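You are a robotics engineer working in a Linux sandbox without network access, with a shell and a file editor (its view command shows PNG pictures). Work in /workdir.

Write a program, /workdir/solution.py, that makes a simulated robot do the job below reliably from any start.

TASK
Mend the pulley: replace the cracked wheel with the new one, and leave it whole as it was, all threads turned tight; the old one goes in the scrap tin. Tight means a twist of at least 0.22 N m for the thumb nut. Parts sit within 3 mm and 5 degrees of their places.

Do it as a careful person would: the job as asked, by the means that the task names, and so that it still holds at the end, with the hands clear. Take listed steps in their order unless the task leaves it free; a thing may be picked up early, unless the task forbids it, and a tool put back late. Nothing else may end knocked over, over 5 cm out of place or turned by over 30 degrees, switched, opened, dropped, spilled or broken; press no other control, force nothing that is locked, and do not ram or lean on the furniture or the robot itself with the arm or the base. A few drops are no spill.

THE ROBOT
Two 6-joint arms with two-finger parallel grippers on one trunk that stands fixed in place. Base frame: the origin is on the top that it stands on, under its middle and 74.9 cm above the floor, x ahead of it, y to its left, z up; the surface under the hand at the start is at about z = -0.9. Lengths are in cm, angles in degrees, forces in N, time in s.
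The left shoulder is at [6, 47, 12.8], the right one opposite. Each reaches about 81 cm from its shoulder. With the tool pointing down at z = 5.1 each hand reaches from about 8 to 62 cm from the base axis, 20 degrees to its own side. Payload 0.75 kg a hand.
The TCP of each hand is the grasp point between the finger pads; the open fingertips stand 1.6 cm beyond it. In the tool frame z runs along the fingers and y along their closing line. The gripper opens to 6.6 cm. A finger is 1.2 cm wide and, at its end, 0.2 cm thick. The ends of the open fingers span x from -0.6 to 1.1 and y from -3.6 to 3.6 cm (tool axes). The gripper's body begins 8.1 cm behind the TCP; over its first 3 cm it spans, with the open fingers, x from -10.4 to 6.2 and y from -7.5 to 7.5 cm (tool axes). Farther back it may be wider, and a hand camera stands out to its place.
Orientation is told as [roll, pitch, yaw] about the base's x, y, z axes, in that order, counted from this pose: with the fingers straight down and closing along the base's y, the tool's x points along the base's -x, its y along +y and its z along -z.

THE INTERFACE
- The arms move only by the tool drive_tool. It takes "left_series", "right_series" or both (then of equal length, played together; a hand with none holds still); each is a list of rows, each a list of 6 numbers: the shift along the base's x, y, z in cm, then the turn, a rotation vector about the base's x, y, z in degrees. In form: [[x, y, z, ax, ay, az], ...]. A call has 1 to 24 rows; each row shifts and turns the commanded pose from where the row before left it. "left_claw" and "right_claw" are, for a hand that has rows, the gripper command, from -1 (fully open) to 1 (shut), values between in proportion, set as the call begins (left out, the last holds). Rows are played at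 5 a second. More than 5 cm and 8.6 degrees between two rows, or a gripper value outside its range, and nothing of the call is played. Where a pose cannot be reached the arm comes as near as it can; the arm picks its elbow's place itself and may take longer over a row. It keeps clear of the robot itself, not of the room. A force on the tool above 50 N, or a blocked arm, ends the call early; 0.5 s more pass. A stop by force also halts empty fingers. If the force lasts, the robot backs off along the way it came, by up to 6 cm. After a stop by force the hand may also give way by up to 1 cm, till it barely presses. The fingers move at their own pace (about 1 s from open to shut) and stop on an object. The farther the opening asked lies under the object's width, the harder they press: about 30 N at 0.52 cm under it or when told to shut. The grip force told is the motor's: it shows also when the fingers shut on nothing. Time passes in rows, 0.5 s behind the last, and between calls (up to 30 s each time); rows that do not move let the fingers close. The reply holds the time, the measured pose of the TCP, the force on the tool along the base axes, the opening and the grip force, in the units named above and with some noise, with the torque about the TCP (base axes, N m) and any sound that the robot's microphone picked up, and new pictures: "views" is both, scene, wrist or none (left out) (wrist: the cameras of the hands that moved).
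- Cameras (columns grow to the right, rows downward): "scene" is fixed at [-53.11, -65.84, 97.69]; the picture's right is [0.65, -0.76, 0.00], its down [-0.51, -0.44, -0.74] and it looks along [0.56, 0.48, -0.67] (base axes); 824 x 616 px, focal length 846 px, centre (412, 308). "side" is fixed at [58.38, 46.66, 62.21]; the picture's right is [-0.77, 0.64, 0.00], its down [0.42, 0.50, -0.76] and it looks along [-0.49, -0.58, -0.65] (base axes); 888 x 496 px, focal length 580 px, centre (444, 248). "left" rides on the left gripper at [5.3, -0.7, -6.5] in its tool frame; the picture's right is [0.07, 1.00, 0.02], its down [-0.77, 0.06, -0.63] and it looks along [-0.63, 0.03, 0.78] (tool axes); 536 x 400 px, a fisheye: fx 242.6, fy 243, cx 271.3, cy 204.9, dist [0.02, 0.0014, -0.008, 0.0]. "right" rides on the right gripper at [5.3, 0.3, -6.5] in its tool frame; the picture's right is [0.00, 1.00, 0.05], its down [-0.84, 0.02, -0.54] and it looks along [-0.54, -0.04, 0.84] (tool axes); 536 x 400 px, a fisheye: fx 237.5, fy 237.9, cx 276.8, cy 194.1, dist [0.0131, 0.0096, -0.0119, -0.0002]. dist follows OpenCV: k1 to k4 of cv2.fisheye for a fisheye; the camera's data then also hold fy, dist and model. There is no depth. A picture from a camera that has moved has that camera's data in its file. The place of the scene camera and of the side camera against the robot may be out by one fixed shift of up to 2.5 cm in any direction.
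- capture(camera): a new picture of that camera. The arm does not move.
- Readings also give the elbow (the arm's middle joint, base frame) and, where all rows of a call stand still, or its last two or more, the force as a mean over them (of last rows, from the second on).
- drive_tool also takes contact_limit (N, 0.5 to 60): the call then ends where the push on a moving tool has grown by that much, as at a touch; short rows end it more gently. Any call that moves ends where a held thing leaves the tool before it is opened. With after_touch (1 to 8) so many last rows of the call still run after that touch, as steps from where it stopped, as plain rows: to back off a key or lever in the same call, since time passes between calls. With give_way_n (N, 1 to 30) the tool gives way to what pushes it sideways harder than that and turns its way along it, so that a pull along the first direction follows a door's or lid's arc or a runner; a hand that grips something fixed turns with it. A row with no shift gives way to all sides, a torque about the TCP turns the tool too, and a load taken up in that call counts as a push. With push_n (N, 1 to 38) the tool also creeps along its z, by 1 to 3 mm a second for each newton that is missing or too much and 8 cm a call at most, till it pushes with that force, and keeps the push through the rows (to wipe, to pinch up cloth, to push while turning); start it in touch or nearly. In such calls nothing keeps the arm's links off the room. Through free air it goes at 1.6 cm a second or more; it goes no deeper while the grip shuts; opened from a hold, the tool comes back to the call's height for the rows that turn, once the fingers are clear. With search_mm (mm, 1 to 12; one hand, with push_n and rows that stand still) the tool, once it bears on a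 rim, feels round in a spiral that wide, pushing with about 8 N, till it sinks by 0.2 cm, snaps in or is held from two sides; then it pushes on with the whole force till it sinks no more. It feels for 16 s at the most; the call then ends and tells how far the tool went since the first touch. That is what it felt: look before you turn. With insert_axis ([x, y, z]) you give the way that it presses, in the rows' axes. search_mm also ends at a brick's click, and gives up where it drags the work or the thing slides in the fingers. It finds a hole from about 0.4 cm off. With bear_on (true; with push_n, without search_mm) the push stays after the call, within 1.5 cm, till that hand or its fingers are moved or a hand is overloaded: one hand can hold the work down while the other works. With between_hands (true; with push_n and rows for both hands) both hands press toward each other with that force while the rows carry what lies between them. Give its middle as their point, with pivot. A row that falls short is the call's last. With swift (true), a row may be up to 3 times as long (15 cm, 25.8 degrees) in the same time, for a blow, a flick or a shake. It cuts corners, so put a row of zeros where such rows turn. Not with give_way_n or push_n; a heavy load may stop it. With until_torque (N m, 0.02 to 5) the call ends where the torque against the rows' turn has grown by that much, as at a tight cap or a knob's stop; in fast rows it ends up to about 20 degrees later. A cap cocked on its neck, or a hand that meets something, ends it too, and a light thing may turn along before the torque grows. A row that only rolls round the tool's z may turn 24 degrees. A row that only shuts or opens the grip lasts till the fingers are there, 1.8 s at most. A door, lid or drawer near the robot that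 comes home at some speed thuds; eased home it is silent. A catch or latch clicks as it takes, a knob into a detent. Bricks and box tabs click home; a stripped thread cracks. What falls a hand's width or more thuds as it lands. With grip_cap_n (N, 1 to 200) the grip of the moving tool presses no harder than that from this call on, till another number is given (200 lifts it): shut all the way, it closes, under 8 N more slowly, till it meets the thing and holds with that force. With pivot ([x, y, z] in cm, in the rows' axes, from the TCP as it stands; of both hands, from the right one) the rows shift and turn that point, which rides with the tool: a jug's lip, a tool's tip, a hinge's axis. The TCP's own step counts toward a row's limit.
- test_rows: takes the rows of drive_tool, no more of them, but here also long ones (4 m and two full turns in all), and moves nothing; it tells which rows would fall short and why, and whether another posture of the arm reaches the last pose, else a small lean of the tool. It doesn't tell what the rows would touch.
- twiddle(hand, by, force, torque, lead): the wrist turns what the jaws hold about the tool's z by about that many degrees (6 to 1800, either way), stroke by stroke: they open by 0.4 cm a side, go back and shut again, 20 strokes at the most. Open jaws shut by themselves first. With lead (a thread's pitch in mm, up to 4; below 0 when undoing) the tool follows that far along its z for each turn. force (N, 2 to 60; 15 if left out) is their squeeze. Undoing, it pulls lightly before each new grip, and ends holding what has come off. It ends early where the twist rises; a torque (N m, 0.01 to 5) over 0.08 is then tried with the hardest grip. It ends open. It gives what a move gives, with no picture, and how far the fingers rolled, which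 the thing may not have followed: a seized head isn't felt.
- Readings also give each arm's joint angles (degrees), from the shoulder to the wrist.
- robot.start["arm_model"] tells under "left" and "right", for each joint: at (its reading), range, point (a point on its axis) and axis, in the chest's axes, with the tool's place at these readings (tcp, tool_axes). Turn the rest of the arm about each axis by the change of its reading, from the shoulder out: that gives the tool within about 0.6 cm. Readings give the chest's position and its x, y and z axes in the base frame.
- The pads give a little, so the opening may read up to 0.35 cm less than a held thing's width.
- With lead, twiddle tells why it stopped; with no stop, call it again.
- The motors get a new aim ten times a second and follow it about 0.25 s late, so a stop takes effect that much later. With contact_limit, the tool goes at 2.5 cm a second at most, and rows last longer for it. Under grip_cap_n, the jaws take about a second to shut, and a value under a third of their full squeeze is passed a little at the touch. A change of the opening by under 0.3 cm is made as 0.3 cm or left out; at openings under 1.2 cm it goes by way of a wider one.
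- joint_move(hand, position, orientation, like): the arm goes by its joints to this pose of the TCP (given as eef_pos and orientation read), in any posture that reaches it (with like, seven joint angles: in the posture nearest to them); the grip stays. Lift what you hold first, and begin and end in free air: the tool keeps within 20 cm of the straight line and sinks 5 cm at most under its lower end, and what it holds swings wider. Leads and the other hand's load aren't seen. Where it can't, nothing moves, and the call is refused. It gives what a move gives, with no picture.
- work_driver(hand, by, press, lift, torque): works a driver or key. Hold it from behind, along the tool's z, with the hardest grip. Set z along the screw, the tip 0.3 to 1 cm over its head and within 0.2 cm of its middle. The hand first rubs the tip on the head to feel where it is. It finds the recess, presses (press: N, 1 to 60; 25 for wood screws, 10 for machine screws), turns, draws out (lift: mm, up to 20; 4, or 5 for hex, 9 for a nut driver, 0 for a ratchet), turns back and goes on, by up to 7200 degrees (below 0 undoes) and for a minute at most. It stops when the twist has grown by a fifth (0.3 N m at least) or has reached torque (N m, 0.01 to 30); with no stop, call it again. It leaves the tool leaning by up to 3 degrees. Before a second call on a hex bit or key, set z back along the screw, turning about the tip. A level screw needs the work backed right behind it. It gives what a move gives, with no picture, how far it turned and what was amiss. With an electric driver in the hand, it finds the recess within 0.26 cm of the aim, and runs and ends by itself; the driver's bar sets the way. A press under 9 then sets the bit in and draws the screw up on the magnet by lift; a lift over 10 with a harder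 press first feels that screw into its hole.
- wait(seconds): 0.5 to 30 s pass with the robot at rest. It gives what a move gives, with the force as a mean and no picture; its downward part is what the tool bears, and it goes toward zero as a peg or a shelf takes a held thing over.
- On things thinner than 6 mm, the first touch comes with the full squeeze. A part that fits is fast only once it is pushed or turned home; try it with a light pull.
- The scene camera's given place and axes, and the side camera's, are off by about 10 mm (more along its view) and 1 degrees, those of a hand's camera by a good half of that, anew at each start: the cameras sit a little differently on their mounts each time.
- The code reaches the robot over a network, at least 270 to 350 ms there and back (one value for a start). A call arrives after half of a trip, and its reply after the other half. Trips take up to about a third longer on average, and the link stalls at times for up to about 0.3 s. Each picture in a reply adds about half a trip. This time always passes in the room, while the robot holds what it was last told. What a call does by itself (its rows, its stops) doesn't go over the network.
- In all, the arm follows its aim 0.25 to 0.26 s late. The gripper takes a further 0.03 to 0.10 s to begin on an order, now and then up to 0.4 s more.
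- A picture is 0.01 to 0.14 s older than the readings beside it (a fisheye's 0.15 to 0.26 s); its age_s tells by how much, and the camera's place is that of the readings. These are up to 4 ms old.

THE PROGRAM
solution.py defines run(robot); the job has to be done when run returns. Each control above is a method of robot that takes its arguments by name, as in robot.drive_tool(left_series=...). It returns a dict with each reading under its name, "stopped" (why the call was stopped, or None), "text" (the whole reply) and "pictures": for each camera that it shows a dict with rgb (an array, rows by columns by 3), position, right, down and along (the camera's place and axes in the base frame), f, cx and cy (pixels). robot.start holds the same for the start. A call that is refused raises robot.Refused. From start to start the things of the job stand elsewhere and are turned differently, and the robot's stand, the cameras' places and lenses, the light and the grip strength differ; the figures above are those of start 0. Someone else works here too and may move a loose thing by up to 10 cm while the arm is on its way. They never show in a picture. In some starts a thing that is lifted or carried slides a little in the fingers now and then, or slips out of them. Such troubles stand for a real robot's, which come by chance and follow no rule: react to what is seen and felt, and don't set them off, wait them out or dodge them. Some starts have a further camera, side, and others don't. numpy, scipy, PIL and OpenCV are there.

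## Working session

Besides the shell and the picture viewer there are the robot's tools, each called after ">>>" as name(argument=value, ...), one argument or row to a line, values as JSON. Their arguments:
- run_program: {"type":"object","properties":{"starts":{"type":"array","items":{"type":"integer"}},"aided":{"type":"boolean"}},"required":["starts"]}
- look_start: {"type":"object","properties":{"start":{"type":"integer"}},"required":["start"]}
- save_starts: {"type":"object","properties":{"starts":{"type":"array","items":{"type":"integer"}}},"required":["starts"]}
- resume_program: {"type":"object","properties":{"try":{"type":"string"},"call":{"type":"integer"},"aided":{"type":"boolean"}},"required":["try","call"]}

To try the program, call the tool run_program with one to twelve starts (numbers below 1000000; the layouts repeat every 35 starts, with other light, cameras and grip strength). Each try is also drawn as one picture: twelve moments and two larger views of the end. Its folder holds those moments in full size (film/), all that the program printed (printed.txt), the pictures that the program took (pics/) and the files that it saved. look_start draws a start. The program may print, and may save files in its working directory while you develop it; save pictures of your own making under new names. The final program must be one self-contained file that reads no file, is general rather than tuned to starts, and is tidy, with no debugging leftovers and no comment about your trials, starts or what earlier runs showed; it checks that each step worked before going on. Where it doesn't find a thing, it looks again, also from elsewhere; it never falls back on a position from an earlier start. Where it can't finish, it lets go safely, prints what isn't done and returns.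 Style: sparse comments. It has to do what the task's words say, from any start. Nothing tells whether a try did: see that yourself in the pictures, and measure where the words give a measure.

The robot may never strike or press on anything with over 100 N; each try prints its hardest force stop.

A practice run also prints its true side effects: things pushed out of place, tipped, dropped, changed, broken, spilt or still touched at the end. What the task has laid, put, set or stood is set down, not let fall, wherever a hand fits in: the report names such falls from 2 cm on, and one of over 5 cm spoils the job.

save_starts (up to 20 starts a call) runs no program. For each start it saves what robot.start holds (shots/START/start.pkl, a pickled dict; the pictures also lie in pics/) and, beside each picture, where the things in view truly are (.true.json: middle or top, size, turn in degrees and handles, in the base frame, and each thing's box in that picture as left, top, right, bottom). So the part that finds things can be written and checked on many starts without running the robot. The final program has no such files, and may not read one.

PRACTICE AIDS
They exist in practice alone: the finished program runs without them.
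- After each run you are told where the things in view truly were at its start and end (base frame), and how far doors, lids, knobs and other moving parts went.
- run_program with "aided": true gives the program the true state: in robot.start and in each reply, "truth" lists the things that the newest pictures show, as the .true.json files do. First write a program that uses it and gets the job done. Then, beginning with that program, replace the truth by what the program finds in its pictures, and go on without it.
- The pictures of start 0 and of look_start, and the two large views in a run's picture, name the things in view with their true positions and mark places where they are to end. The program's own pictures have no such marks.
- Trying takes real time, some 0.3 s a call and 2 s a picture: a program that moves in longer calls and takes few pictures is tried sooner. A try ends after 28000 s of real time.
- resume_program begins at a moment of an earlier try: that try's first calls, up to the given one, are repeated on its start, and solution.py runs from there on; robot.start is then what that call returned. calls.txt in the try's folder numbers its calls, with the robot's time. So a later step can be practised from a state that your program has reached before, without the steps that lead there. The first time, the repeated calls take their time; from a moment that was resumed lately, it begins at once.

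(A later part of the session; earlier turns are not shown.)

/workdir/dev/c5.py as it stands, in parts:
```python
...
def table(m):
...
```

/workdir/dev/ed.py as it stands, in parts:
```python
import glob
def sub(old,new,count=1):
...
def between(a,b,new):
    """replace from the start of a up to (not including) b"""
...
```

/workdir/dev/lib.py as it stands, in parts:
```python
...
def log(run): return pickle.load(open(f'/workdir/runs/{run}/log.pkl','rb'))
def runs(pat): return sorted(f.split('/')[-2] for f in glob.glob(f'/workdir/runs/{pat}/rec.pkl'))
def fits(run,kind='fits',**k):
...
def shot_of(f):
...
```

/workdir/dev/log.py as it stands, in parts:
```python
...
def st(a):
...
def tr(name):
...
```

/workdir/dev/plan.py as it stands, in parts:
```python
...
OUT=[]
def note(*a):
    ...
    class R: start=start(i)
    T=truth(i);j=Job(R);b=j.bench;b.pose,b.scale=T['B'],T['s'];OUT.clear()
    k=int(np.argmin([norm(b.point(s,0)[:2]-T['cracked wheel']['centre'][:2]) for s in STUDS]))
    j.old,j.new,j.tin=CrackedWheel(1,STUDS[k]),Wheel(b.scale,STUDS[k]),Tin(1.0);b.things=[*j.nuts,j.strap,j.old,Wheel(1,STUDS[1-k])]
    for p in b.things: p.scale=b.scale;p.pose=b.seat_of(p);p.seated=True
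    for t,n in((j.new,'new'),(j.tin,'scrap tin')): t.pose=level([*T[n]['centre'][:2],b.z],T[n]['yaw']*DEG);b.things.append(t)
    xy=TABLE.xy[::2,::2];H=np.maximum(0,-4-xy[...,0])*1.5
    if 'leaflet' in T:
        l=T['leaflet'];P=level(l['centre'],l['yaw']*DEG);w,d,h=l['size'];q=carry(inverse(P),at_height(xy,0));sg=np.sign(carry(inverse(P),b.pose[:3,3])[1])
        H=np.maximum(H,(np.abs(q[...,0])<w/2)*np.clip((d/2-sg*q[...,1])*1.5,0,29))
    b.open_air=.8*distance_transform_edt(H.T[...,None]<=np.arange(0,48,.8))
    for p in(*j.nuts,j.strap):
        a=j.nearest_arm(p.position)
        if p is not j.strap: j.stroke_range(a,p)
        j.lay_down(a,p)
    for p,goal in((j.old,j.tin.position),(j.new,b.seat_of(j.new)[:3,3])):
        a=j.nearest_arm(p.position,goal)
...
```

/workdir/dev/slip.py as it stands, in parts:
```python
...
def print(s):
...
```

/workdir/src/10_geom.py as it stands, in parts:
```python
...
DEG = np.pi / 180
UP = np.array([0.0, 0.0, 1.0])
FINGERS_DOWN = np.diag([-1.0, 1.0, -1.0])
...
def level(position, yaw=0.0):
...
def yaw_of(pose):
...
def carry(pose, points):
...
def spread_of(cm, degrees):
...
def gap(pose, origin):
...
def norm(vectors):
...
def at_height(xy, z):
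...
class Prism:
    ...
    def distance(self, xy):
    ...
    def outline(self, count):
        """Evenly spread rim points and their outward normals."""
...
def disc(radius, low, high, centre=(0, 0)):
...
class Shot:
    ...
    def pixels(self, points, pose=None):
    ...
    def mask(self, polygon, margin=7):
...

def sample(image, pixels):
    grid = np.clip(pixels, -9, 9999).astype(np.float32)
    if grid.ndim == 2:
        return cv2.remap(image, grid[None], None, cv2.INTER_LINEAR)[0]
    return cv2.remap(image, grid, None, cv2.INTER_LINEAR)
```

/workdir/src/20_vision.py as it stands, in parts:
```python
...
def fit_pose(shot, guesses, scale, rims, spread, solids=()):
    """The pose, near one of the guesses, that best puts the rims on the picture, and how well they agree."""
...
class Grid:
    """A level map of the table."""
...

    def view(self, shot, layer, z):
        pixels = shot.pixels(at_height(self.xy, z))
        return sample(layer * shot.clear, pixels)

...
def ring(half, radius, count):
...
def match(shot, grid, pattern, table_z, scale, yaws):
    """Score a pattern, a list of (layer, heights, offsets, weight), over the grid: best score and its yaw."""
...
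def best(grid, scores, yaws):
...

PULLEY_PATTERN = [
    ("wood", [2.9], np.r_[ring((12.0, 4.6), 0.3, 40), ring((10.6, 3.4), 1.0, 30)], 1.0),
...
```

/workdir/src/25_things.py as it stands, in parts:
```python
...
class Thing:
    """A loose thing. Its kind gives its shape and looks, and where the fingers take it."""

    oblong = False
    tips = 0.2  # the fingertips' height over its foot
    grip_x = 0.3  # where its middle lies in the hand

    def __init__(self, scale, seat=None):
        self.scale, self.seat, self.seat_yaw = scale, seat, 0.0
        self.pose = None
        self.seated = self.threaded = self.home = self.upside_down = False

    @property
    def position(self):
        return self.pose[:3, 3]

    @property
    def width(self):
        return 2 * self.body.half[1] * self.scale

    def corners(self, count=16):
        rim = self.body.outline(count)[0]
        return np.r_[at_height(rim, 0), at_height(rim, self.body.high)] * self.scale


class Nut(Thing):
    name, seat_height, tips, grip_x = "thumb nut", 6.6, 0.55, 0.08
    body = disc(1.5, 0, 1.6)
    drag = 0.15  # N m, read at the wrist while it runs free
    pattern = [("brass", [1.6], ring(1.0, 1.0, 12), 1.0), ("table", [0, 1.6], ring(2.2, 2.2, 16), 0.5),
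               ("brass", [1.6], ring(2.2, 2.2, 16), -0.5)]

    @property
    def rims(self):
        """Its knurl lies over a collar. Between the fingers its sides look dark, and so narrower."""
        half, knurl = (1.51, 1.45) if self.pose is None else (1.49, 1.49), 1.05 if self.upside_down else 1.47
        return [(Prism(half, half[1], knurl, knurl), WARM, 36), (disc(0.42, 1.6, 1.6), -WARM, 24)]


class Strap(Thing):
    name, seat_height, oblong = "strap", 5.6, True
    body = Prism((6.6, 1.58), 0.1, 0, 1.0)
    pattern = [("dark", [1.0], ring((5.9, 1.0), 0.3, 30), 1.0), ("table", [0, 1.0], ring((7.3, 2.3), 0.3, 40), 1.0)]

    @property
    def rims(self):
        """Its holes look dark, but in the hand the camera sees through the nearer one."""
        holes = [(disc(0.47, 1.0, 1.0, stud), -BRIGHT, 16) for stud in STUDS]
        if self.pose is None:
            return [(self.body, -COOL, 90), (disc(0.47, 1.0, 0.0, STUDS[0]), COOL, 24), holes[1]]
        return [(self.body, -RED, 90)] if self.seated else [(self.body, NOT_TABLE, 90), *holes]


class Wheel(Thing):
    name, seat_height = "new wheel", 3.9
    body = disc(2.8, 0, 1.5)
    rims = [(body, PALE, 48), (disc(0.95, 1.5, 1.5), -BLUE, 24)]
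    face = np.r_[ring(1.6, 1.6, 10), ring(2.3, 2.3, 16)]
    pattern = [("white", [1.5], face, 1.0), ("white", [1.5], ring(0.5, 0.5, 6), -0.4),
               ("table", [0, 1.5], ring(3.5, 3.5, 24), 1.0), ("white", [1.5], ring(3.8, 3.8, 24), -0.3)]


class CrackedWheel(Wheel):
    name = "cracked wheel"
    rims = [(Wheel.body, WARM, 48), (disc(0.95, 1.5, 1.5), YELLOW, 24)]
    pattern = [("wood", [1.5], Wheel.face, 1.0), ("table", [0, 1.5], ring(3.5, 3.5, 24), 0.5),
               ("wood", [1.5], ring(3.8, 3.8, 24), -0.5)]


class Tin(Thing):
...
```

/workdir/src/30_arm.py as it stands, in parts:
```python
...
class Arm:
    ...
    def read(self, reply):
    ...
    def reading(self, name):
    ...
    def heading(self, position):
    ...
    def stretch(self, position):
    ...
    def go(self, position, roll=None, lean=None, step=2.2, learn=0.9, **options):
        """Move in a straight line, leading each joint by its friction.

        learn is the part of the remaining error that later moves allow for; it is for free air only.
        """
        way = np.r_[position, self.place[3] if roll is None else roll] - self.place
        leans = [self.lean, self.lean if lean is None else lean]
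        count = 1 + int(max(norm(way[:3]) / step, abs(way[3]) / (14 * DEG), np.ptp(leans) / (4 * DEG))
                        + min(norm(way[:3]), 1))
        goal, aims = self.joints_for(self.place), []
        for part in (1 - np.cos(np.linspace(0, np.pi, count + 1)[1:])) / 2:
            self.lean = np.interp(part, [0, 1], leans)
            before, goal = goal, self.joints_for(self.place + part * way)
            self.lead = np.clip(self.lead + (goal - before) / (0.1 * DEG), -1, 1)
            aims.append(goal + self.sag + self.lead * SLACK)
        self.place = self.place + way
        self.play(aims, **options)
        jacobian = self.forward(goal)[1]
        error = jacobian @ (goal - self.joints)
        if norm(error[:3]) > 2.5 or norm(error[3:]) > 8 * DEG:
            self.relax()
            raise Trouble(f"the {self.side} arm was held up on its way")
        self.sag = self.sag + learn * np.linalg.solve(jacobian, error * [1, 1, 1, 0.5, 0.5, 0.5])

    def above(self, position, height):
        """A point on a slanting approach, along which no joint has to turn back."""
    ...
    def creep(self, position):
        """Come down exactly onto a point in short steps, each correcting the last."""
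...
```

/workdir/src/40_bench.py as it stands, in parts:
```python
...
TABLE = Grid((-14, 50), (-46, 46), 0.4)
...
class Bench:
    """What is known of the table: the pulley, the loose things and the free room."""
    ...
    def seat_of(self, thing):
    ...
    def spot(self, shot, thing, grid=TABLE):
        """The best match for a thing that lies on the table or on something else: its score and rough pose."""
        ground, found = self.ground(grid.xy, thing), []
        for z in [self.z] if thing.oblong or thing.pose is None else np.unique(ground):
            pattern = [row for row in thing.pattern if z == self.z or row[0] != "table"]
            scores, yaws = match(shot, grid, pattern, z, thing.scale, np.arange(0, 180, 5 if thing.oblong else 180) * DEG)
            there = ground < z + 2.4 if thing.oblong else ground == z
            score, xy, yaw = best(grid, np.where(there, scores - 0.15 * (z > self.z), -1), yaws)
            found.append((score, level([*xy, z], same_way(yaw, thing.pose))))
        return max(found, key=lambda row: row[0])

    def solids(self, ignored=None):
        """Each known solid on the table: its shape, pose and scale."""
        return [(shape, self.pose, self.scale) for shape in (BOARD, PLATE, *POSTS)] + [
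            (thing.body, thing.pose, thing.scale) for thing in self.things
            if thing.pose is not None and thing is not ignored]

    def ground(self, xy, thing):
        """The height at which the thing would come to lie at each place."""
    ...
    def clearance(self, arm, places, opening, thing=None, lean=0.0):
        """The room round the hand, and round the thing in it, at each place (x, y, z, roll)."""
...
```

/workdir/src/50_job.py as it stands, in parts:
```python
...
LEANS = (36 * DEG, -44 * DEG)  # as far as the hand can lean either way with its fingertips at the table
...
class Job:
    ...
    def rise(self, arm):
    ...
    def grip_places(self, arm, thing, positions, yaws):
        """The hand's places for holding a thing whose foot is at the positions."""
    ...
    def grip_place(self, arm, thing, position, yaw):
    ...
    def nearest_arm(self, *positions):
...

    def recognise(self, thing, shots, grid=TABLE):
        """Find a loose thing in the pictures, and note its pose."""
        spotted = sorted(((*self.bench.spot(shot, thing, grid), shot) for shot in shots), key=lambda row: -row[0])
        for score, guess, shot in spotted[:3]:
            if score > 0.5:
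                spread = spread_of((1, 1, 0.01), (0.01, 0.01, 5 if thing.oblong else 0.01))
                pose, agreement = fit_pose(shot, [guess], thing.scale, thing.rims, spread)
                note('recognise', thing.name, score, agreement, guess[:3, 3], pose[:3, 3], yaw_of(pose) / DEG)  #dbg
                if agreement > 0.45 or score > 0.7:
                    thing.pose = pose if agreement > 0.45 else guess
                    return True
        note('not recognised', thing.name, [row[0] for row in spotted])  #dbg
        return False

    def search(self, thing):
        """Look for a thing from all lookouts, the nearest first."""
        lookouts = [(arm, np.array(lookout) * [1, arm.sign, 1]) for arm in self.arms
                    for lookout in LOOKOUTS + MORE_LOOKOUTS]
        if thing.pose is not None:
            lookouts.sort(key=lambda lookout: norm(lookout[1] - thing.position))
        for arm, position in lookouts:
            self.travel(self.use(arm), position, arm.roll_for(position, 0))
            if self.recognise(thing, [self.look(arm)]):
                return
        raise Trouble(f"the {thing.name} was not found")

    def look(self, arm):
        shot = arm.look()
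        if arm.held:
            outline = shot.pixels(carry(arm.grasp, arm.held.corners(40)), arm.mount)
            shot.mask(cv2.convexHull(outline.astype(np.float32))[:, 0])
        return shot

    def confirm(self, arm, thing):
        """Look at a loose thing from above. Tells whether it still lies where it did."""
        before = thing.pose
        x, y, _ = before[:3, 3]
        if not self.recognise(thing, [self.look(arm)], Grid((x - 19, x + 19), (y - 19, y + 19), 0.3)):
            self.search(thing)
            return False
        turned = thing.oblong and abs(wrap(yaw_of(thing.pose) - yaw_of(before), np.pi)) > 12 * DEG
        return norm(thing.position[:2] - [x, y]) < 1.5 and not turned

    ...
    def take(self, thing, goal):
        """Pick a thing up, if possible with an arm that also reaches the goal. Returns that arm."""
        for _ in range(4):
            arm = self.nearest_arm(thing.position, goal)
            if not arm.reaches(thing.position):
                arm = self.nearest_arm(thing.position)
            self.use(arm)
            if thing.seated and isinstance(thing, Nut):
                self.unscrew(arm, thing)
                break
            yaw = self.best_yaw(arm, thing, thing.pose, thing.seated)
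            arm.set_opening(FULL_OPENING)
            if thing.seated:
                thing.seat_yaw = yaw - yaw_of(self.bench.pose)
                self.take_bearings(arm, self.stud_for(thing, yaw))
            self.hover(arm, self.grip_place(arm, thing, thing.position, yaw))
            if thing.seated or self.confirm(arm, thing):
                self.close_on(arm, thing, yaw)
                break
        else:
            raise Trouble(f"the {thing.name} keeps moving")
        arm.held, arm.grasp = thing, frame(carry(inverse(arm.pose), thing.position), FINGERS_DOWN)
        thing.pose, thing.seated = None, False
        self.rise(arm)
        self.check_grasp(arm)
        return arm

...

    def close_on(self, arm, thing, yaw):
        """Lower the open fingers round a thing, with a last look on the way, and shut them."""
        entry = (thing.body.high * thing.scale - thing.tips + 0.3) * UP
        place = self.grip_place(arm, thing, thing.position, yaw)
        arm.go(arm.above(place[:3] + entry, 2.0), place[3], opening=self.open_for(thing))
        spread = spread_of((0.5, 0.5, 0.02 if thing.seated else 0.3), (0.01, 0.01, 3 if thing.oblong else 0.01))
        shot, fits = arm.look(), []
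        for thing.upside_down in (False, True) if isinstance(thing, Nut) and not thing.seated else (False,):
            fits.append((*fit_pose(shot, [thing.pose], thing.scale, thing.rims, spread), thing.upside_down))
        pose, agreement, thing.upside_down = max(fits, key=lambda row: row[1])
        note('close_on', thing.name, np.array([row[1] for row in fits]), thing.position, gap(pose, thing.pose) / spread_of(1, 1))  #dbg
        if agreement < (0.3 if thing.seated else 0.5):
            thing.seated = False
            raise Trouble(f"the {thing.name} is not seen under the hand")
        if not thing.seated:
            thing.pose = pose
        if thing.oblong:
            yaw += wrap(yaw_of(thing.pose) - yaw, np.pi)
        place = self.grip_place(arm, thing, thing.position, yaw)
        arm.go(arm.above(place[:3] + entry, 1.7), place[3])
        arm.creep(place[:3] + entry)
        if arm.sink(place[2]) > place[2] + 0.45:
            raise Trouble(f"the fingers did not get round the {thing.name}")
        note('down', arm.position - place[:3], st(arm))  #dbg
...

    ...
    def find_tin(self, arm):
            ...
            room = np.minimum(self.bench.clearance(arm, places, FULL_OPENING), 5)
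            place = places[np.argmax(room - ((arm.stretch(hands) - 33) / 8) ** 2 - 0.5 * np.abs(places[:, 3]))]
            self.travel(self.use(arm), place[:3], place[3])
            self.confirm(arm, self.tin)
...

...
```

View /tmp/w.png

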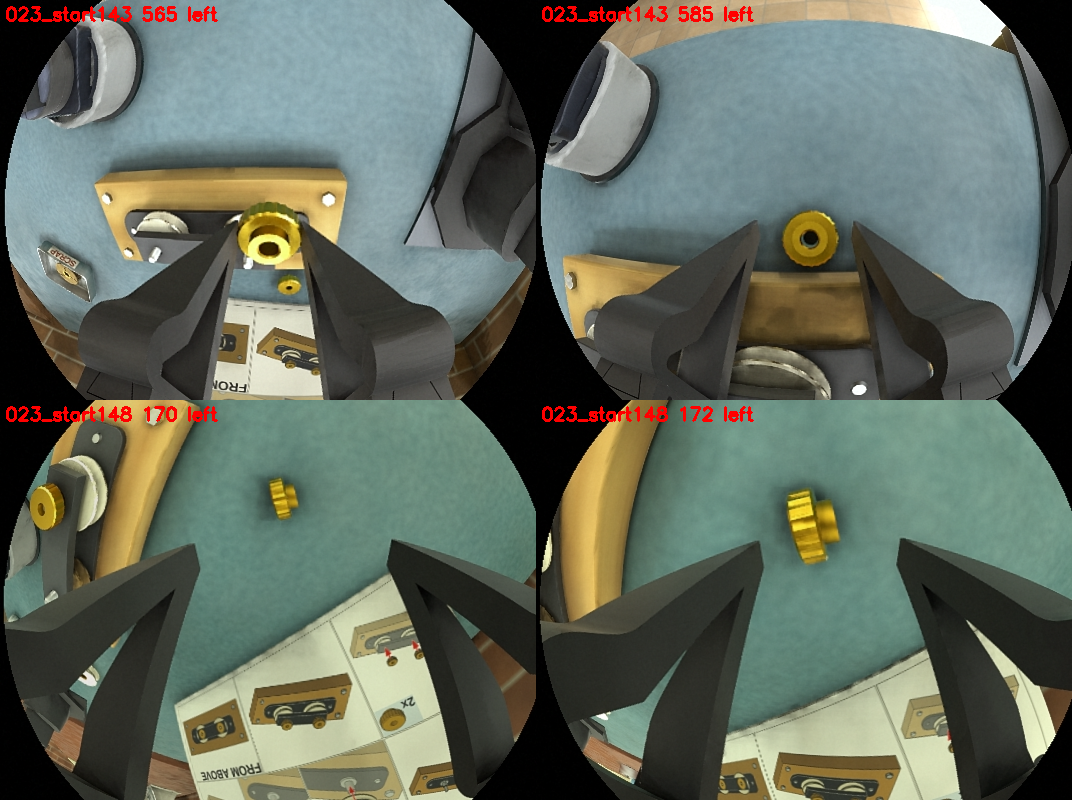

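```bash
cd /workdir && cat > dev/slips2.py <<'EOF'
import pickle,sys,glob,numpy as np,re
np.set_printoptions(precision=1,suppress=True,linewidth=200)
for d in sorted(sum([glob.glob('/workdir/runs/'+p) for p in sys.argv[1:]],[])):
    try: N=open(d+'/notes.txt').read()
    except: continue
    if 'left the tool' not in N: continue
    L=pickle.load(open(d+'/log.pkl','rb'))
    for i,(n,k,o) in enumerate(L):
        if o.get('stopped') and 'left the tool' in o['stopped']:
            h='left' if 'left_series' in k else 'right'
            a=max(j for j in range(i) if h+'_claw' in L[j][1])
            P=np.array([L[j][2][h+'_eef_pos'] for j in range(a,i+1)]);w=L[i-1][2][h+'_gripper_width']
            name=re.findall(r'(?:grasp|close_on|best_yaw) ([a-z ]+?) [\d\[]|(turn_nut)',N[:N.index(f'[{i} t=')])[-1];name=name[0] or 'thumb nut'
            tn={'new wheel':'wheel','strap':'pulley strap'}.get(name,name)
            T=[(t['centre'],t['tilt']) for j in range(i+2,min(i+9,len(L))) for t in L[j][2].get('truth',[]) if t['name']==tn and 'centre' in t]
            T=sorted({(tuple(c),t) for c,t in T},key=lambda t:np.linalg.norm(np.array(t[0][:2])-P[-1,:2]))[:2]
            print(d[-12:],i,name,'way %.0f'%np.linalg.norm(np.diff(P,axis=0),axis=1).sum(),'t %.0f'%(o['time']-L[a][2]['time']),P[0],P[-1],T)
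EOF
python dev/slips2.py '01[2-7]*' '02*' | grep -v start147
```

```text
s/012_start1 69 thumb nut way 5 t 8 [17.   0.1  8.7] [17.1  0.2 14.1] [((17.0, 0.0, 7.3), 0), ((17.0, 8.2, 6.6), 0)]
/013_start24 371 cracked wheel way 329 t 206 [26.   1.8  0.9] [15.4 17.6  5.3] [((15.1, 17.6, -0.2), 0)]
s/013_start4 211 thumb nut way 25 t 15 [16.1  7.8  9.5] [ 5.5 15.9  7.5] [((3.0, 13.4, 0.5), 180), ((15.0, 20.2, 0.5), 0)]
s/013_start4 613 cracked wheel way 5 t 3 [ 33.3 -23.3   1.9] [ 33.3 -23.5   7.4] []
s/013_start8 125 thumb nut way 5 t 9 [12.9 11.7  9.9] [12.8 11.9 14.7] [((13.5, 12.8, 8.2), 0), ((27.9, 9.1, 0.7), 0)]
s/013_start8 596 cracked wheel way 12 t 4 [  0.9 -23.9   2.3] [  1.  -23.9  13.9] [((2.3, -22.0, 1.0), 180)]
s/013_start8 620 cracked wheel way 10 t 4 [  2.  -21.3   2.2] [  2.1 -21.3  12.2] [((2.4, -22.2, 1.0), 180)]
s/014_start1 342 thumb nut way 8 t 3 [30.1  3.3  2.1] [30.1  3.4 10.4] [((27.7, 3.0, 0.5), 180), ((30.3, 10.3, 0.5), 0)]
s/014_start1 440 thumb nut way 49 t 34 [21.8 28.   1.9] [17.1 -0.1 13.7] [((17.0, 0.0, 7.2), 0), ((30.3, 10.3, 0.5), 0)]
s/014_start4 71 thumb nut way 1 t 7 [16.4 -0.5  9.5] [16.4 -0.6 10.4] [((16.6, -0.1, 7.3), 0), ((16.4, 8.1, 6.6), 0)]
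s/014_start7 667 thumb nut way 31 t 36 [27.  21.9  1.6] [17.4 18.1 12.7] [((16.8, 17.4, 7.5), 0), ((17.7, 8.7, 6.9), 0)]
/017_start12 65 thumb nut way 5 t 8 [15.1  5.6  8.7] [15.2  5.5 13.8] [((14.7, 5.3, 7.1), 0), ((13.8, 13.7, 6.4), 0)]
/017_start24 214 cracked wheel way 5 t 2 [14.4 -7.2  5.3] [14.4 -7.3 10.3] [((14.5, -7.6, 4.0), 0)]
/017_start24 317 new wheel way 4 t 2 [33.2 26.3  0.8] [33.1 26.5  4.9] [((32.7, 26.5, -0.2), 0), ((15.6, 1.8, 4.0), 0)]
/017_start24 341 new wheel way 13 t 4 [33.2 26.3  0.7] [33.4 26.3 13.3] [((32.8, 26.1, -0.2), 0), ((15.6, 1.8, 4.0), 0)]
/020_start11 505 thumb nut way 2 t 14 [18.9 15.4  8.5] [19.9 17.4  8.6] [((18.5, 15.3, 7.3), 0), ((18.4, 5.9, 7.3), 0)]
/020_start18 485 thumb nut way 10 t 3 [ 11.  -16.9   1.8] [ 11.  -17.   11.4] [((18.4, -28.2, 0.5), 180), ((15.0, 20.7, 0.5), 0)]
/020_start21 534 thumb nut way 2 t 8 [12.6 11.8  8.4] [10.9 11.3  8.4] [((13.4, 12.6, 6.6), 0), ((13.7, 4.2, 6.6), 0)]
022_start102 127 thumb nut way 25 t 20 [15.4 14.2  9.8] [29.5 11.6  8.1] []
022_start102 296 cracked wheel way 43 t 10 [16.1  4.4  6. ] [ 31.7 -25.1  24.2] [((29.8, -21.7, 0.8), 0)]
022_start103 171 strap way 6 t 2 [17.5 -6.4  6.7] [17.6 -6.4 12.3] [((17.3, -6.6, 5.4), 0)]
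022_start104 387 strap way 4 t 2 [30.  35.4  0.9] [30.1 35.3  5. ] [((30.3, 35.4, -0.3), 0)]
/022_start97 511 thumb nut way 2 t 8 [14.6 -4.8  8.3] [16.7 -5.4  8.3] [((14.7, -5.4, 7.7), 0), ((17.9, 18.4, 0.6), 0)]
023_start141 360 strap way 6 t 3 [31.2 18.9  1.7] [31.2 18.9  7.3] [((30.9, 19.0, 0.2), 0)]
023_start143 693 thumb nut way 8 t 3 [ 7.7 17.   1.4] [ 7.9 16.7  9.6] [((24.5, 22.5, 0.3), 0), ((3.7, 34.1, 1.0), 90)]
023_start148 161 thumb nut way 7 t 3 [29.2 21.6  2.1] [29.1 21.7  9. ] [((27.7, 20.3, 1.4), 90), ((13.5, 12.8, 7.5), 0)]
```

```bash
cd /workdir && cp -r src /tmp/src_023 && python - <<'EOF'
exec(open('dev/ed.py').read())
sub('''PULLEY_PATTERN = [''','''def rim_pattern(layer, *shapes):
    """The pattern of a flat thing that stands on its rim, with its foot toward +y."""
    (length, radius), middle = shapes[0].half, shapes[0].high / 2
    rows = [("table", [0, radius, 2 * radius], ring((length + 0.5, middle + 0.35), 0.6, 40), 1.0)]
    for z in np.linspace(0.2, 2 * radius - 0.2, 5):
        faces = [(x, middle - side) for shape in shapes for side in (shape.low + 0.1, shape.high - 0.1)
                 for x in np.linspace(-length, length, 25) if shape.distance(np.array([x, z - radius])) < -0.05]
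        rows.append((layer, [z], np.array(faces), 0.2))
    return rows


PULLEY_PATTERN = [''')
sub('''    def view(self, shot, layer, z):''','''    @classmethod
    def around(cls, position, half, cell):
        return cls(*((middle - half, middle + half) for middle in position[:2]), cell)

    def view(self, shot, layer, z):''')
sub('''    oblong = False
''','''    oblong, standing = False, None
''')
sub("self.home = self.upside_down = False","self.home = self.upside_down = self.on_rim = False")
sub('''               ("brass", [1.6], ring(2.2, 2.2, 16), -0.5)]
''','''               ("brass", [1.6], ring(2.2, 2.2, 16), -0.5)]
    standing = rim_pattern("brass", disc(1.5, 0.6, 1.6), disc(0.8, 0, 0.6))
''')
sub('''ring((7.3, 2.3), 0.3, 40), 1.0)]
''','''ring((7.3, 2.3), 0.3, 40), 1.0)]
    standing = rim_pattern("dark", body)
''')
sub('''ring(3.8, 3.8, 24), -0.3)]
''','''ring(3.8, 3.8, 24), -0.3)]
    standing = rim_pattern("white", body)
''')
sub('''ring(3.8, 3.8, 24), -0.5)]
''','''ring(3.8, 3.8, 24), -0.5)]
    standing = rim_pattern("wood", Wheel.body)
''')
sub('''    def solids(self, ignored=None):''','''    def spot_standing(self, shot, thing, grid):
        """The same for a thing that stands on its rim on the table."""
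        for _ in range(2):
            score, xy, yaw = best(grid, *match(shot, grid, thing.standing, self.z, thing.scale, FULL_TURN))
            grid = Grid.around(xy, thing.body.half[0] + 2.5, 0.07)
        return score, level([*xy, self.z], yaw)

    def solids(self, ignored=None):''')
sub('''UP = np.array''','''FULL_TURN = np.arange(0, 360, 5) * DEG
HALF_TURN = FULL_TURN[:36]
UP = np.array''')
sub("np.arange(0, 180, 5 if thing.oblong else 180) * DEG)","HALF_TURN if thing.oblong else [0])")
EOF
cat > dev/r1.py <<'EOF'
exec(open('/workdir/dev/lib.py').read())
import re
N={'new wheel':'wheel','strap':'pulley strap'};K={'thumb nut':Nut,'strap':Strap,'new wheel':Wheel,'cracked wheel':CrackedWheel}
rows=[]
for r in runs('023*')+['020_start18','022_start86']:
    L=log(r);S={f['pic'][0]:f for f in fits(r,'shots')};n=0
    for l in open(f'/workdir/runs/{r}/notes.txt'):
        m=re.match(r'\[(\d+) t=\d+\] (?:not recognised|recognise) ([a-z ]+?) [\d\[]',l)
        if not m or m[2] not in K or int(m[1]) not in S or int(m[1])<30: continue
        c=int(m[1]);f=S.pop(c);s=shot_of(f);n+=1
        if n>28: break
        b=Bench();b.pose,b.scale=f['bench'],f['scale'];t=K[m[2]](b.scale);t0=time.time()
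        a,p=b.spot(s,t);a2,p2=b.spot_standing(s,t,TABLE)
        T=[x for i in range(c-2,c+1) for x in L[i][2].get('truth',[]) if x['name']==N.get(m[2],m[2]) and 'centre' in x and norm(x['centre'][:2]-p2[:2,3])<3]
        rows.append((m[2],T[0]['tilt'] if T else -1,round(a2,2),round(a,2),r[-3:],c,p2[:2,3],round(yaw_of(p2)/DEG),T[0]['centre'] if T else '',round(time.time()-t0,2)))
for k in K:
    for tilt in (90,0,180,-1):
        R=sorted([x for x in rows if x[0]==k and abs(x[1]-tilt)<(1 if tilt<0 else 20) and (x[1]>=0)==(tilt>=0)],key=lambda x:-x[2])
        for x in R[:14 if tilt==90 else 2]: print(*x)
EOF
python dev/r1.py
```

```text
thumb nut 90 0.98 0.69 148 182 [26.46 20.53] -40 [27.7, 20.3, 1.4] 0.43
thumb nut 90 0.97 0.7 148 170 [26.39 20.6 ] -35 [27.7, 20.3, 1.4] 0.43
thumb nut 90 0.97 0.69 148 176 [26.46 20.53] -35 [27.7, 20.3, 1.4] 0.43
thumb nut 90 0.97 0.68 148 188 [26.46 20.6 ] -40 [27.7, 20.3, 1.4] 0.42
thumb nut 90 0.97 0.69 148 194 [26.46 20.53] -40 [27.7, 20.3, 1.4] 0.43
thumb nut 90 0.97 0.72 148 200 [26.39 20.53] -35 [27.7, 20.3, 1.4] 0.43
thumb nut 90 0.96 0.83 148 167 [26.39 20.6 ] -35 [27.7, 20.3, 1.4] 0.43
thumb nut 90 0.87 0.59 143 705 [ 3.26 34.13] 95 [3.7, 34.1, 1.0] 0.44
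thumb nut 90 0.81 0.55 143 741 [ 3.26 34.13] 100 [3.7, 34.1, 1.0] 0.46
thumb nut 90 0.73 0.5 143 737 [ 3.24 34.2 ] 105 [3.7, 34.1, 1.0] 0.44
thumb nut 90 0.7 0.51 143 739 [ 3.38 34.72] 95 [3.7, 34.1, 1.0] 0.45
thumb nut 90 0.68 0.57 143 701 [ 3.38 34.72] 95 [3.7, 34.1, 1.0] 0.44
thumb nut 90 0.57 0.6 143 699 [ 3.8  34.34] -55 [3.7, 34.1, 1.0] 0.44
thumb nut 0 0.99 1.0 145 146 [20.32 28.32] -135 [20.5, 28.3, -0.1] 0.45
thumb nut 0 0.96 1.0 143 473 [24.2  22.58] -165 [24.5, 22.5, 0.3] 0.44
thumb nut 180 0.87 0.98 t18 494 [ 17.92 -28.55] 150 [18.4, -28.2, 0.5] 0.42
thumb nut 180 0.78 0.82 143 544 [ 6.6  22.65] 95 [6.3, 22.5, 0.3] 0.42
thumb nut -1 0.98 1.0 143 497 [24.32 22.93] -5  0.42
thumb nut -1 0.9 0.97 143 500 [23.99 22.86] -170  0.43
strap 0 0.7 1.0 145 572 [34.37 36.01] 140 [34.5, 35.1, -0.5] 2.3
strap 0 0.69 1.0 t18 347 [23.6 24. ] 135 [23.7, 23.3, 0.2] 2.17
strap 180 0.54 0.86 142 343 [27.53  8.89] 125 [27.0, 8.0, -0.1] 2.46
strap -1 0.77 1.0 144 397 [  1.69 -36.4 ] 170  2.18
strap -1 0.76 0.71 142 340 [  8.69 -35.39] 0  2.4
new wheel 0 0.67 1.0 146 342 [32.94 -3.65] 110 [34.3, -3.9, 0.7] 0.91
new wheel 0 0.64 1.0 143 320 [27.62 -0.69] 0 [28.1, -2.4, 0.3] 0.91
new wheel -1 0.8 1.0 145 457 [-9.72 16.96] 95  0.98
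new wheel -1 0.75 1.0 147 285 [17.29 25.03] 20  0.9
cracked wheel 0 0.7 1.0 143 233 [15.25 -6.44] 70 [14.3, -6.0, 0.3] 0.92
cracked wheel 0 0.66 1.0 145 310 [27.27  1.29] 150 [26.5, 0.3, -0.2] 0.96
cracked wheel 180 0.77 1.0 144 268 [ 35.22 -38.12] 40 [36.4, -39.0, 0.5] 0.83
cracked wheel 180 0.66 1.0 144 271 [ 35.76 -40.48] 35 [36.4, -39.0, 0.5] 0.82
cracked wheel -1 0.73 1.0 145 337 [ -6.52 -14.79] 95  0.96
cracked wheel -1 0.73 1.0 145 340 [-7.01 -9.5 ] 100  0.96
```

```bash
cd /workdir && python - <<'EOF'
exec(open('dev/ed.py').read())
between('    def recognise(self','    def search(self','''    def recognise(self, thing, shots, grid=TABLE):
        """Find a loose thing in the pictures, and note its pose."""
        for shot, other in itertools.product(shots, self.bench.things):
            if type(other) is type(thing) and other is not thing:
                shot.mask_round(carry(other.pose, other.corners()))
        spotted = sorted(((*self.bench.spot(shot, thing, grid), shot) for shot in shots), key=lambda row: -row[0])
        for score, guess, shot in spotted[:3]:
            if thing.standing and thing.pose is not None and score < 0.9:
                standing, pose = self.bench.spot_standing(shot, thing, grid)
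                note('standing', thing.name, standing, score, pose[:3, 3], yaw_of(pose) / DEG)  #dbg
                if standing > max(score + 0.07, 0.7 if isinstance(thing, Nut) else 0.86):
                    thing.pose, thing.on_rim = pose, True
                    return True
            if score > 0.5:
                spread = spread_of((1, 1, 0.01), (0.01, 0.01, 5 if thing.oblong else 0.01))
                pose, agreement = fit_pose(shot, [guess], thing.scale, thing.rims, spread)
                note('recognise', thing.name, score, agreement, guess[:3, 3], pose[:3, 3], yaw_of(pose) / DEG)  #dbg
                if agreement > 0.45 or score > 0.7:
                    thing.pose, thing.on_rim = pose if agreement > 0.45 else guess, False
                    return True
        note('not recognised', thing.name, [row[0] for row in spotted])  #dbg
        return False

''')
sub('''            outline = shot.pixels(carry(arm.grasp, arm.held.corners(40)), arm.mount)
            shot.mask(cv2.convexHull(outline.astype(np.float32))[:, 0])
''','''            shot.mask_round(carry(arm.pose @ arm.grasp, arm.held.corners(40)))
''')
sub('''

def sample(image''','''
    def mask_round(self, points):
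        self.mask(cv2.convexHull(self.pixels(points).astype(np.float32))[:, 0])


def sample(image''')
sub('''        x, y, _ = before[:3, 3]
        if not self.recognise(thing, [self.look(arm)], Grid((x - 19, x + 19), (y - 19, y + 19), 0.3)):''','''        if not self.recognise(thing, [self.look(arm)], Grid.around(thing.position, 19, 0.3)):''')
sub("norm(thing.position[:2] - [x, y]) < 1.5 and not turned","norm(gap(thing.pose, before)[:2]) < 1.5 and not turned")
sub('''        for _ in range(4):
            arm = self.nearest_arm(thing.position, goal)''','''        for _ in range(6):
            arm = self.nearest_arm(thing.position, goal)''')
sub('''            if thing.seated or self.confirm(arm, thing):
                self.close_on(arm, thing, yaw)
                break
''','''            if thing.seated or self.confirm(arm, thing):
                if not thing.on_rim:
                    self.close_on(arm, thing, yaw)
                    break
                self.topple(arm, thing, yaw)
''')
sub('''    def close_on(self''','''    def topple(self, arm, thing, yaw):
        """Tip a thing from its rim onto its foot with the shut fingertips."""
        start, end = (self.grip_place(arm, thing, carry(thing.pose, [0, y, 0.8 * thing.width - thing.tips]), yaw)
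                      for y in (-2.4, 0.6))
        arm.go(arm.above(start[:3], 1.7), start[3], opening=0)
        arm.creep(start[:3])
        arm.go(end[:3], step=0.3, learn=0, contact_limit=20)
        note('topple', st(arm), tr('thumb nut'))  #dbg
        self.rise(arm)

    def close_on(self''')
sub("if norm(error[:3]) > 2.5 or norm(error[3:]) > 8 * DEG:","if norm(error[:3]) > 2.5 or norm(error[3:]) > 8 * DEG or learn and self.reading(\"force\")[2] > 18:")
sub('''            place = places[np.argmax(room - ((arm.stretch(hands) - 33) / 8) ** 2 - 0.5 * np.abs(places[:, 3]))]
''','''            awkward = ((arm.stretch(hands) - 33) / 8) ** 2 + 0.5 * np.abs(places[:, 3])
            place = places[np.argmax(room - awkward - np.maximum(10 - hands[:, 0], 0))]  # keep over the table
''')
EOF
grep -ho "F=\[[^]]*\]" runs/02[02]*/notes.txt | head -0
python - <<'EOF'
import pickle,glob,numpy as np
M=[]
for d in sorted(glob.glob('/workdir/runs/022*'))[:12]+glob.glob('/workdir/runs/020_start26')+glob.glob('/workdir/runs/017_start24'):
    L=pickle.load(open(d+'/log.pkl','rb'))
    F=[(o[h+'_force'][2],i,len(k[h+'_series'])) for i,(n,k,o) in enumerate(L) for h in('left','right') if len(k.get(h+'_series',[]))>3]
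    A=[(np.linalg.norm(o[h+'_force']).round(1),i) for i,(n,k,o) in enumerate(L) for h in('left','right') if h+'_series' in k]
    print(d[-8:],sorted(F)[-2:],[(float(a),b) for a,b in sorted(A)[-2:]])
EOF
```

```text
start100 [(4.8, 10, 7), (5.0, 8, 7)] [(20.1, 129), (21.2, 514)]
start102 [(5.8, 589, 24), (6.3, 596, 24)] [(29.7, 554), (31.1, 116)]
start103 [(5.3, 593, 24), (5.9, 586, 24)] [(19.7, 455), (20.3, 544)]
start104 [(6.7, 464, 24), (7.0, 558, 24)] [(27.2, 559), (28.7, 136)]
_start22 [(4.2, 275, 5), (4.4, 1, 4)] [(19.6, 123), (21.9, 490)]
_start80 [(4.8, 604, 24), (4.9, 510, 24)] [(23.0, 126), (24.1, 54)]
_start86 [(4.3, 444, 8), (4.5, 425, 8)] [(19.1, 136), (20.9, 63)]
_start93 [(4.6, 1, 6), (7.0, 553, 24)] [(28.6, 421), (29.0, 51)]
_start95 [(4.0, 5, 7), (5.0, 7, 10)] [(22.8, 134), (24.5, 140)]
_start97 [(4.6, 7, 10), (5.6, 451, 24)] [(18.0, 568), (18.2, 57)]
_start98 [(5.0, 501, 24), (6.5, 419, 24)] [(20.0, 375), (20.6, 459)]
_start99 [(4.2, 10, 7), (6.2, 421, 24)] [(22.2, 422), (25.4, 501)]
_start26 [(4.7, 486, 24), (4.9, 391, 24)] [(24.2, 186), (24.3, 487)]
_start24 [(5.2, 1, 5), (8.7, 372, 8)] [(21.7, 63), (22.7, 629)]
```

```bash
cd /workdir && cat dev/e4.py; python - <<'EOF'
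s=open('dev/plan.py').read()
s=s[:s.index("    for p,goal in((j.old")]+'''    OUT.clear()
    for nut in j.nuts:
        a=j.nearest_arm(b.seat_of(nut)[:3,3]);o=[]
        for near,far,ym,x0,rr in ((26,45,36,0,30),(22,48,44,0,15),(22,48,44,0,30),(22,48,44,-2,30)):
            spots=at_height(Grid((x0,40),(-ym,ym),1.5).xy.reshape(-1,2),b.z);st=a.stretch(spots);spots=spots[(st>near)&(st<far)]
            spots=spots[(b.room(spots+.5*UP,nut)>1.5)&(b.ground(spots[:,:2],nut)==b.z)]
            rolls=np.array([s*(95+d) for s in(1,-1) for d in range(-rr,rr+1,15)])*DEG
            yaws=(a.heading(spots)[:,None]+rolls).ravel();spots=np.repeat(spots,len(rolls),0);pl=j.grip_places(a,nut,spots,yaws)
            room=np.min([b.clearance(a,pl+[0,0,l,0],4.5,nut) for l in(0,6,12)]+[b.clearance(a,pl,4.5,nut,l) for l in LEANS],0)
            k=room.argmax();o.append(f"{room[k]:4.1f}({pl[k,0]:.0f},{pl[k,1]:.0f})")
        OUT.append(a.side[0]+' '+' '.join(o)+' |')
    print(i,*OUT)
print(a.points,a.tool[:3,3])
'''
open('dev/plan2.py','w').write(s)
EOF
python dev/plan2.py
```

```text
_take = Job.take
def take(self, thing, goal):
    arm = _take(self, thing, goal)
    if thing is self.nuts[0] and not hasattr(self, 'faked') and round(self.robot.start['left_eef_pos'][0] * 100) % 2 == 0:
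        self.faked = thing.upside_down = True
    return arm
Job.take = take
0 r  5.6(33,-36)  9.2(35,-44) 10.6(38,-44) 10.4(37,-44) | l  5.7(34,35) 10.7(36,43) 10.7(36,43) 10.4(36,43) |
1 l  3.7(33,35)  7.4(33,43)  7.5(33,43)  7.8(34,43) | l  4.0(30,34)  7.4(33,43)  7.5(33,43)  7.8(34,43) |
2 l  1.6(39,35)  4.1(39,43)  4.3(36,43)  4.3(37,43) | l  3.0(37,34)  4.1(39,43)  4.3(36,43)  4.3(37,43) |
3 l  0.2(26,29)  0.6(26,36)  0.6(26,36)  1.0(25,36) | l  0.2(26,29)  0.4(24,34)  0.7(26,31)  0.8(25,35) |
4 r  2.4(13,-21)  4.7(39,-44)  5.4(39,-44)  5.3(38,-44) | l  1.2(9,21)  2.7(9,25)  2.7(9,25)  2.8(27,39) |
5 l  0.8(30,34)  2.6(36,43)  3.5(38,43)  3.4(39,43) | l  0.5(32,35)  2.6(36,43)  3.5(38,43)  3.4(39,43) |
6 r  1.2(11,-21)  5.5(35,-44)  5.8(36,-44)  5.9(36,-44) | l  9.6(39,35) 14.1(39,43) 14.1(39,43) 13.8(38,43) |
7 l  1.2(30,29)  3.0(30,41)  3.0(30,41)  3.0(29,41) | l  1.0(30,29)  2.1(32,43)  2.3(29,41)  2.1(31,43) |
8 l  2.5(37,34)  7.4(39,43)  7.4(39,43)  7.0(39,43) | l  3.0(36,31)  7.4(39,43)  7.4(39,43)  7.0(39,43) |
9 l  0.7(5,20)  1.0(30,43)  1.1(22,31)  1.3(22,31) | l  0.7(5,20)  1.0(30,43)  1.0(30,43)  0.9(30,43) |
10 l  2.3(33,34)  5.2(34,43)  5.2(34,43)  5.5(34,43) | l  2.3(33,34)  5.2(34,43)  5.2(34,43)  5.5(34,43) |
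11 l  1.8(39,34)  4.2(29,43)  4.9(30,43)  4.8(30,43) | l  3.1(35,35)  6.9(36,43)  7.7(39,43)  7.3(39,43) |
12 l  0.2(5,21)  0.1(28,43)  0.7(28,43)  0.9(28,43) | l  0.2(5,21)  0.6(18,28)  0.8(18,28)  0.9(17,28) |
13 l  1.8(37,34)  2.9(39,43)  3.0(33,43)  3.1(32,43) | l  1.8(37,34)  2.9(39,43)  3.0(33,43)  3.1(32,43) |
14 l  1.2(39,35)  3.0(37,43)  3.3(36,43)  3.5(35,43) | l  1.8(39,34)  3.0(37,43)  3.3(36,43)  3.5(35,43) |
15 r  1.4(32,-29)  2.9(39,-42)  3.0(39,-44)  3.0(38,-42) | l  8.2(33,34) 11.8(38,43) 12.1(39,43) 11.7(39,43) |
16 r  3.3(39,-36)  7.8(39,-44)  8.4(39,-44)  8.1(38,-44) | r  3.3(39,-36)  7.8(39,-44)  8.4(39,-44)  8.1(38,-44) |
17 r  7.6(39,-36) 11.9(39,-44) 12.7(39,-44) 12.3(39,-44) | l  3.0(33,35)  6.6(32,43)  6.6(32,43)  6.7(31,43) |
18 r  3.8(30,-36)  5.7(30,-44)  5.8(32,-44)  6.1(31,-44) | l  8.3(39,35) 13.4(39,43) 13.4(39,43) 13.1(37,43) |
19 r  9.4(39,-36) 13.7(39,-44) 13.7(39,-44) 13.4(38,-44) | l  1.6(30,34)  4.2(29,43)  4.6(30,43)  4.8(30,43) |
20 r  9.3(39,-36) 14.1(39,-44) 14.1(39,-44) 13.9(39,-44) | r  9.3(39,-36) 14.1(39,-44) 14.1(39,-44) 13.9(39,-44) |
21 l  0.9(30,34)  3.9(33,43)  3.9(33,43)  3.9(33,43) | l  1.5(30,34)  3.9(33,43)  3.9(33,43)  3.9(33,43) |
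22 r  4.8(39,-36)  8.6(39,-44)  9.7(39,-44)  9.5(39,-44) | l  4.0(30,35)  6.6(30,43)  6.6(32,43)  6.8(31,43) |
23 r  3.3(39,-23)  6.7(39,-44)  7.6(39,-44)  7.4(39,-44) | r  3.6(39,-23)  6.7(39,-44)  7.6(39,-44)  7.4(39,-44) |
24 r  8.4(39,-36) 13.2(39,-44) 13.2(39,-44) 12.9(38,-44) | l  4.1(36,14)  6.4(39,43)  6.7(39,43)  6.6(38,43) |
25 l  6.9(39,35) 11.4(39,43) 11.8(39,43) 11.4(38,43) | l  9.3(39,35) 14.3(39,43) 14.3(39,43) 14.2(39,43) |
26 l  0.7(9,21)  2.8(29,43)  3.2(31,43)  3.4(28,43) | l  0.6(5,17)  3.7(28,43)  3.7(28,43)  3.9(28,43) |
27 r  1.1(28,-30)  2.7(29,-44)  2.7(29,-44)  2.7(28,-44) | l  8.8(36,34) 11.6(37,43) 12.3(39,43) 12.0(39,43) |
28 r 11.7(39,-36) 15.2(39,-44) 15.2(39,-44) 14.7(39,-44) | r 11.7(39,-36) 15.2(39,-44) 15.2(39,-44) 14.7(39,-44) |
29 l  1.3(33,25)  3.0(30,43)  3.4(33,43)  3.8(32,43) | l  1.5(33,26)  2.6(34,38)  3.0(29,43)  3.1(28,43) |
30 l -0.1(19,24)  3.4(28,43)  3.4(28,43)  3.6(28,43) | l -0.1(19,24)  2.5(29,43)  3.0(29,43)  3.3(28,43) |
31 r  9.1(34,-36) 12.1(38,-44) 12.4(39,-44) 12.0(39,-44) | l  1.7(28,33)  3.6(39,43)  4.8(36,43)  5.0(37,43) |
32 l  0.9(30,18)  2.7(31,38)  2.8(29,38)  2.8(30,38) | l  1.1(30,26)  2.7(34,43)  2.7(34,43)  2.7(37,43) |
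33 r  8.5(39,-36) 12.8(39,-44) 12.8(39,-44) 12.5(38,-44) | r  9.3(39,-36) 12.8(39,-44) 13.1(39,-44) 12.6(39,-44) |
34 l  1.3(31,27)  3.1(33,43)  3.1(33,43)  3.1(32,43) | l  1.6(30,27)  3.2(31,40)  3.2(31,40)  3.1(32,43) |
[[ 6.   47.    8.  ]
 [ 6.   47.   12.8 ]
 [ 8.39 45.21 43.24]
 [23.59 33.79 49.47]
 [31.19 28.08 52.58]
 [31.01 28.2  42.11]] [30.86 28.31 32.61]
```

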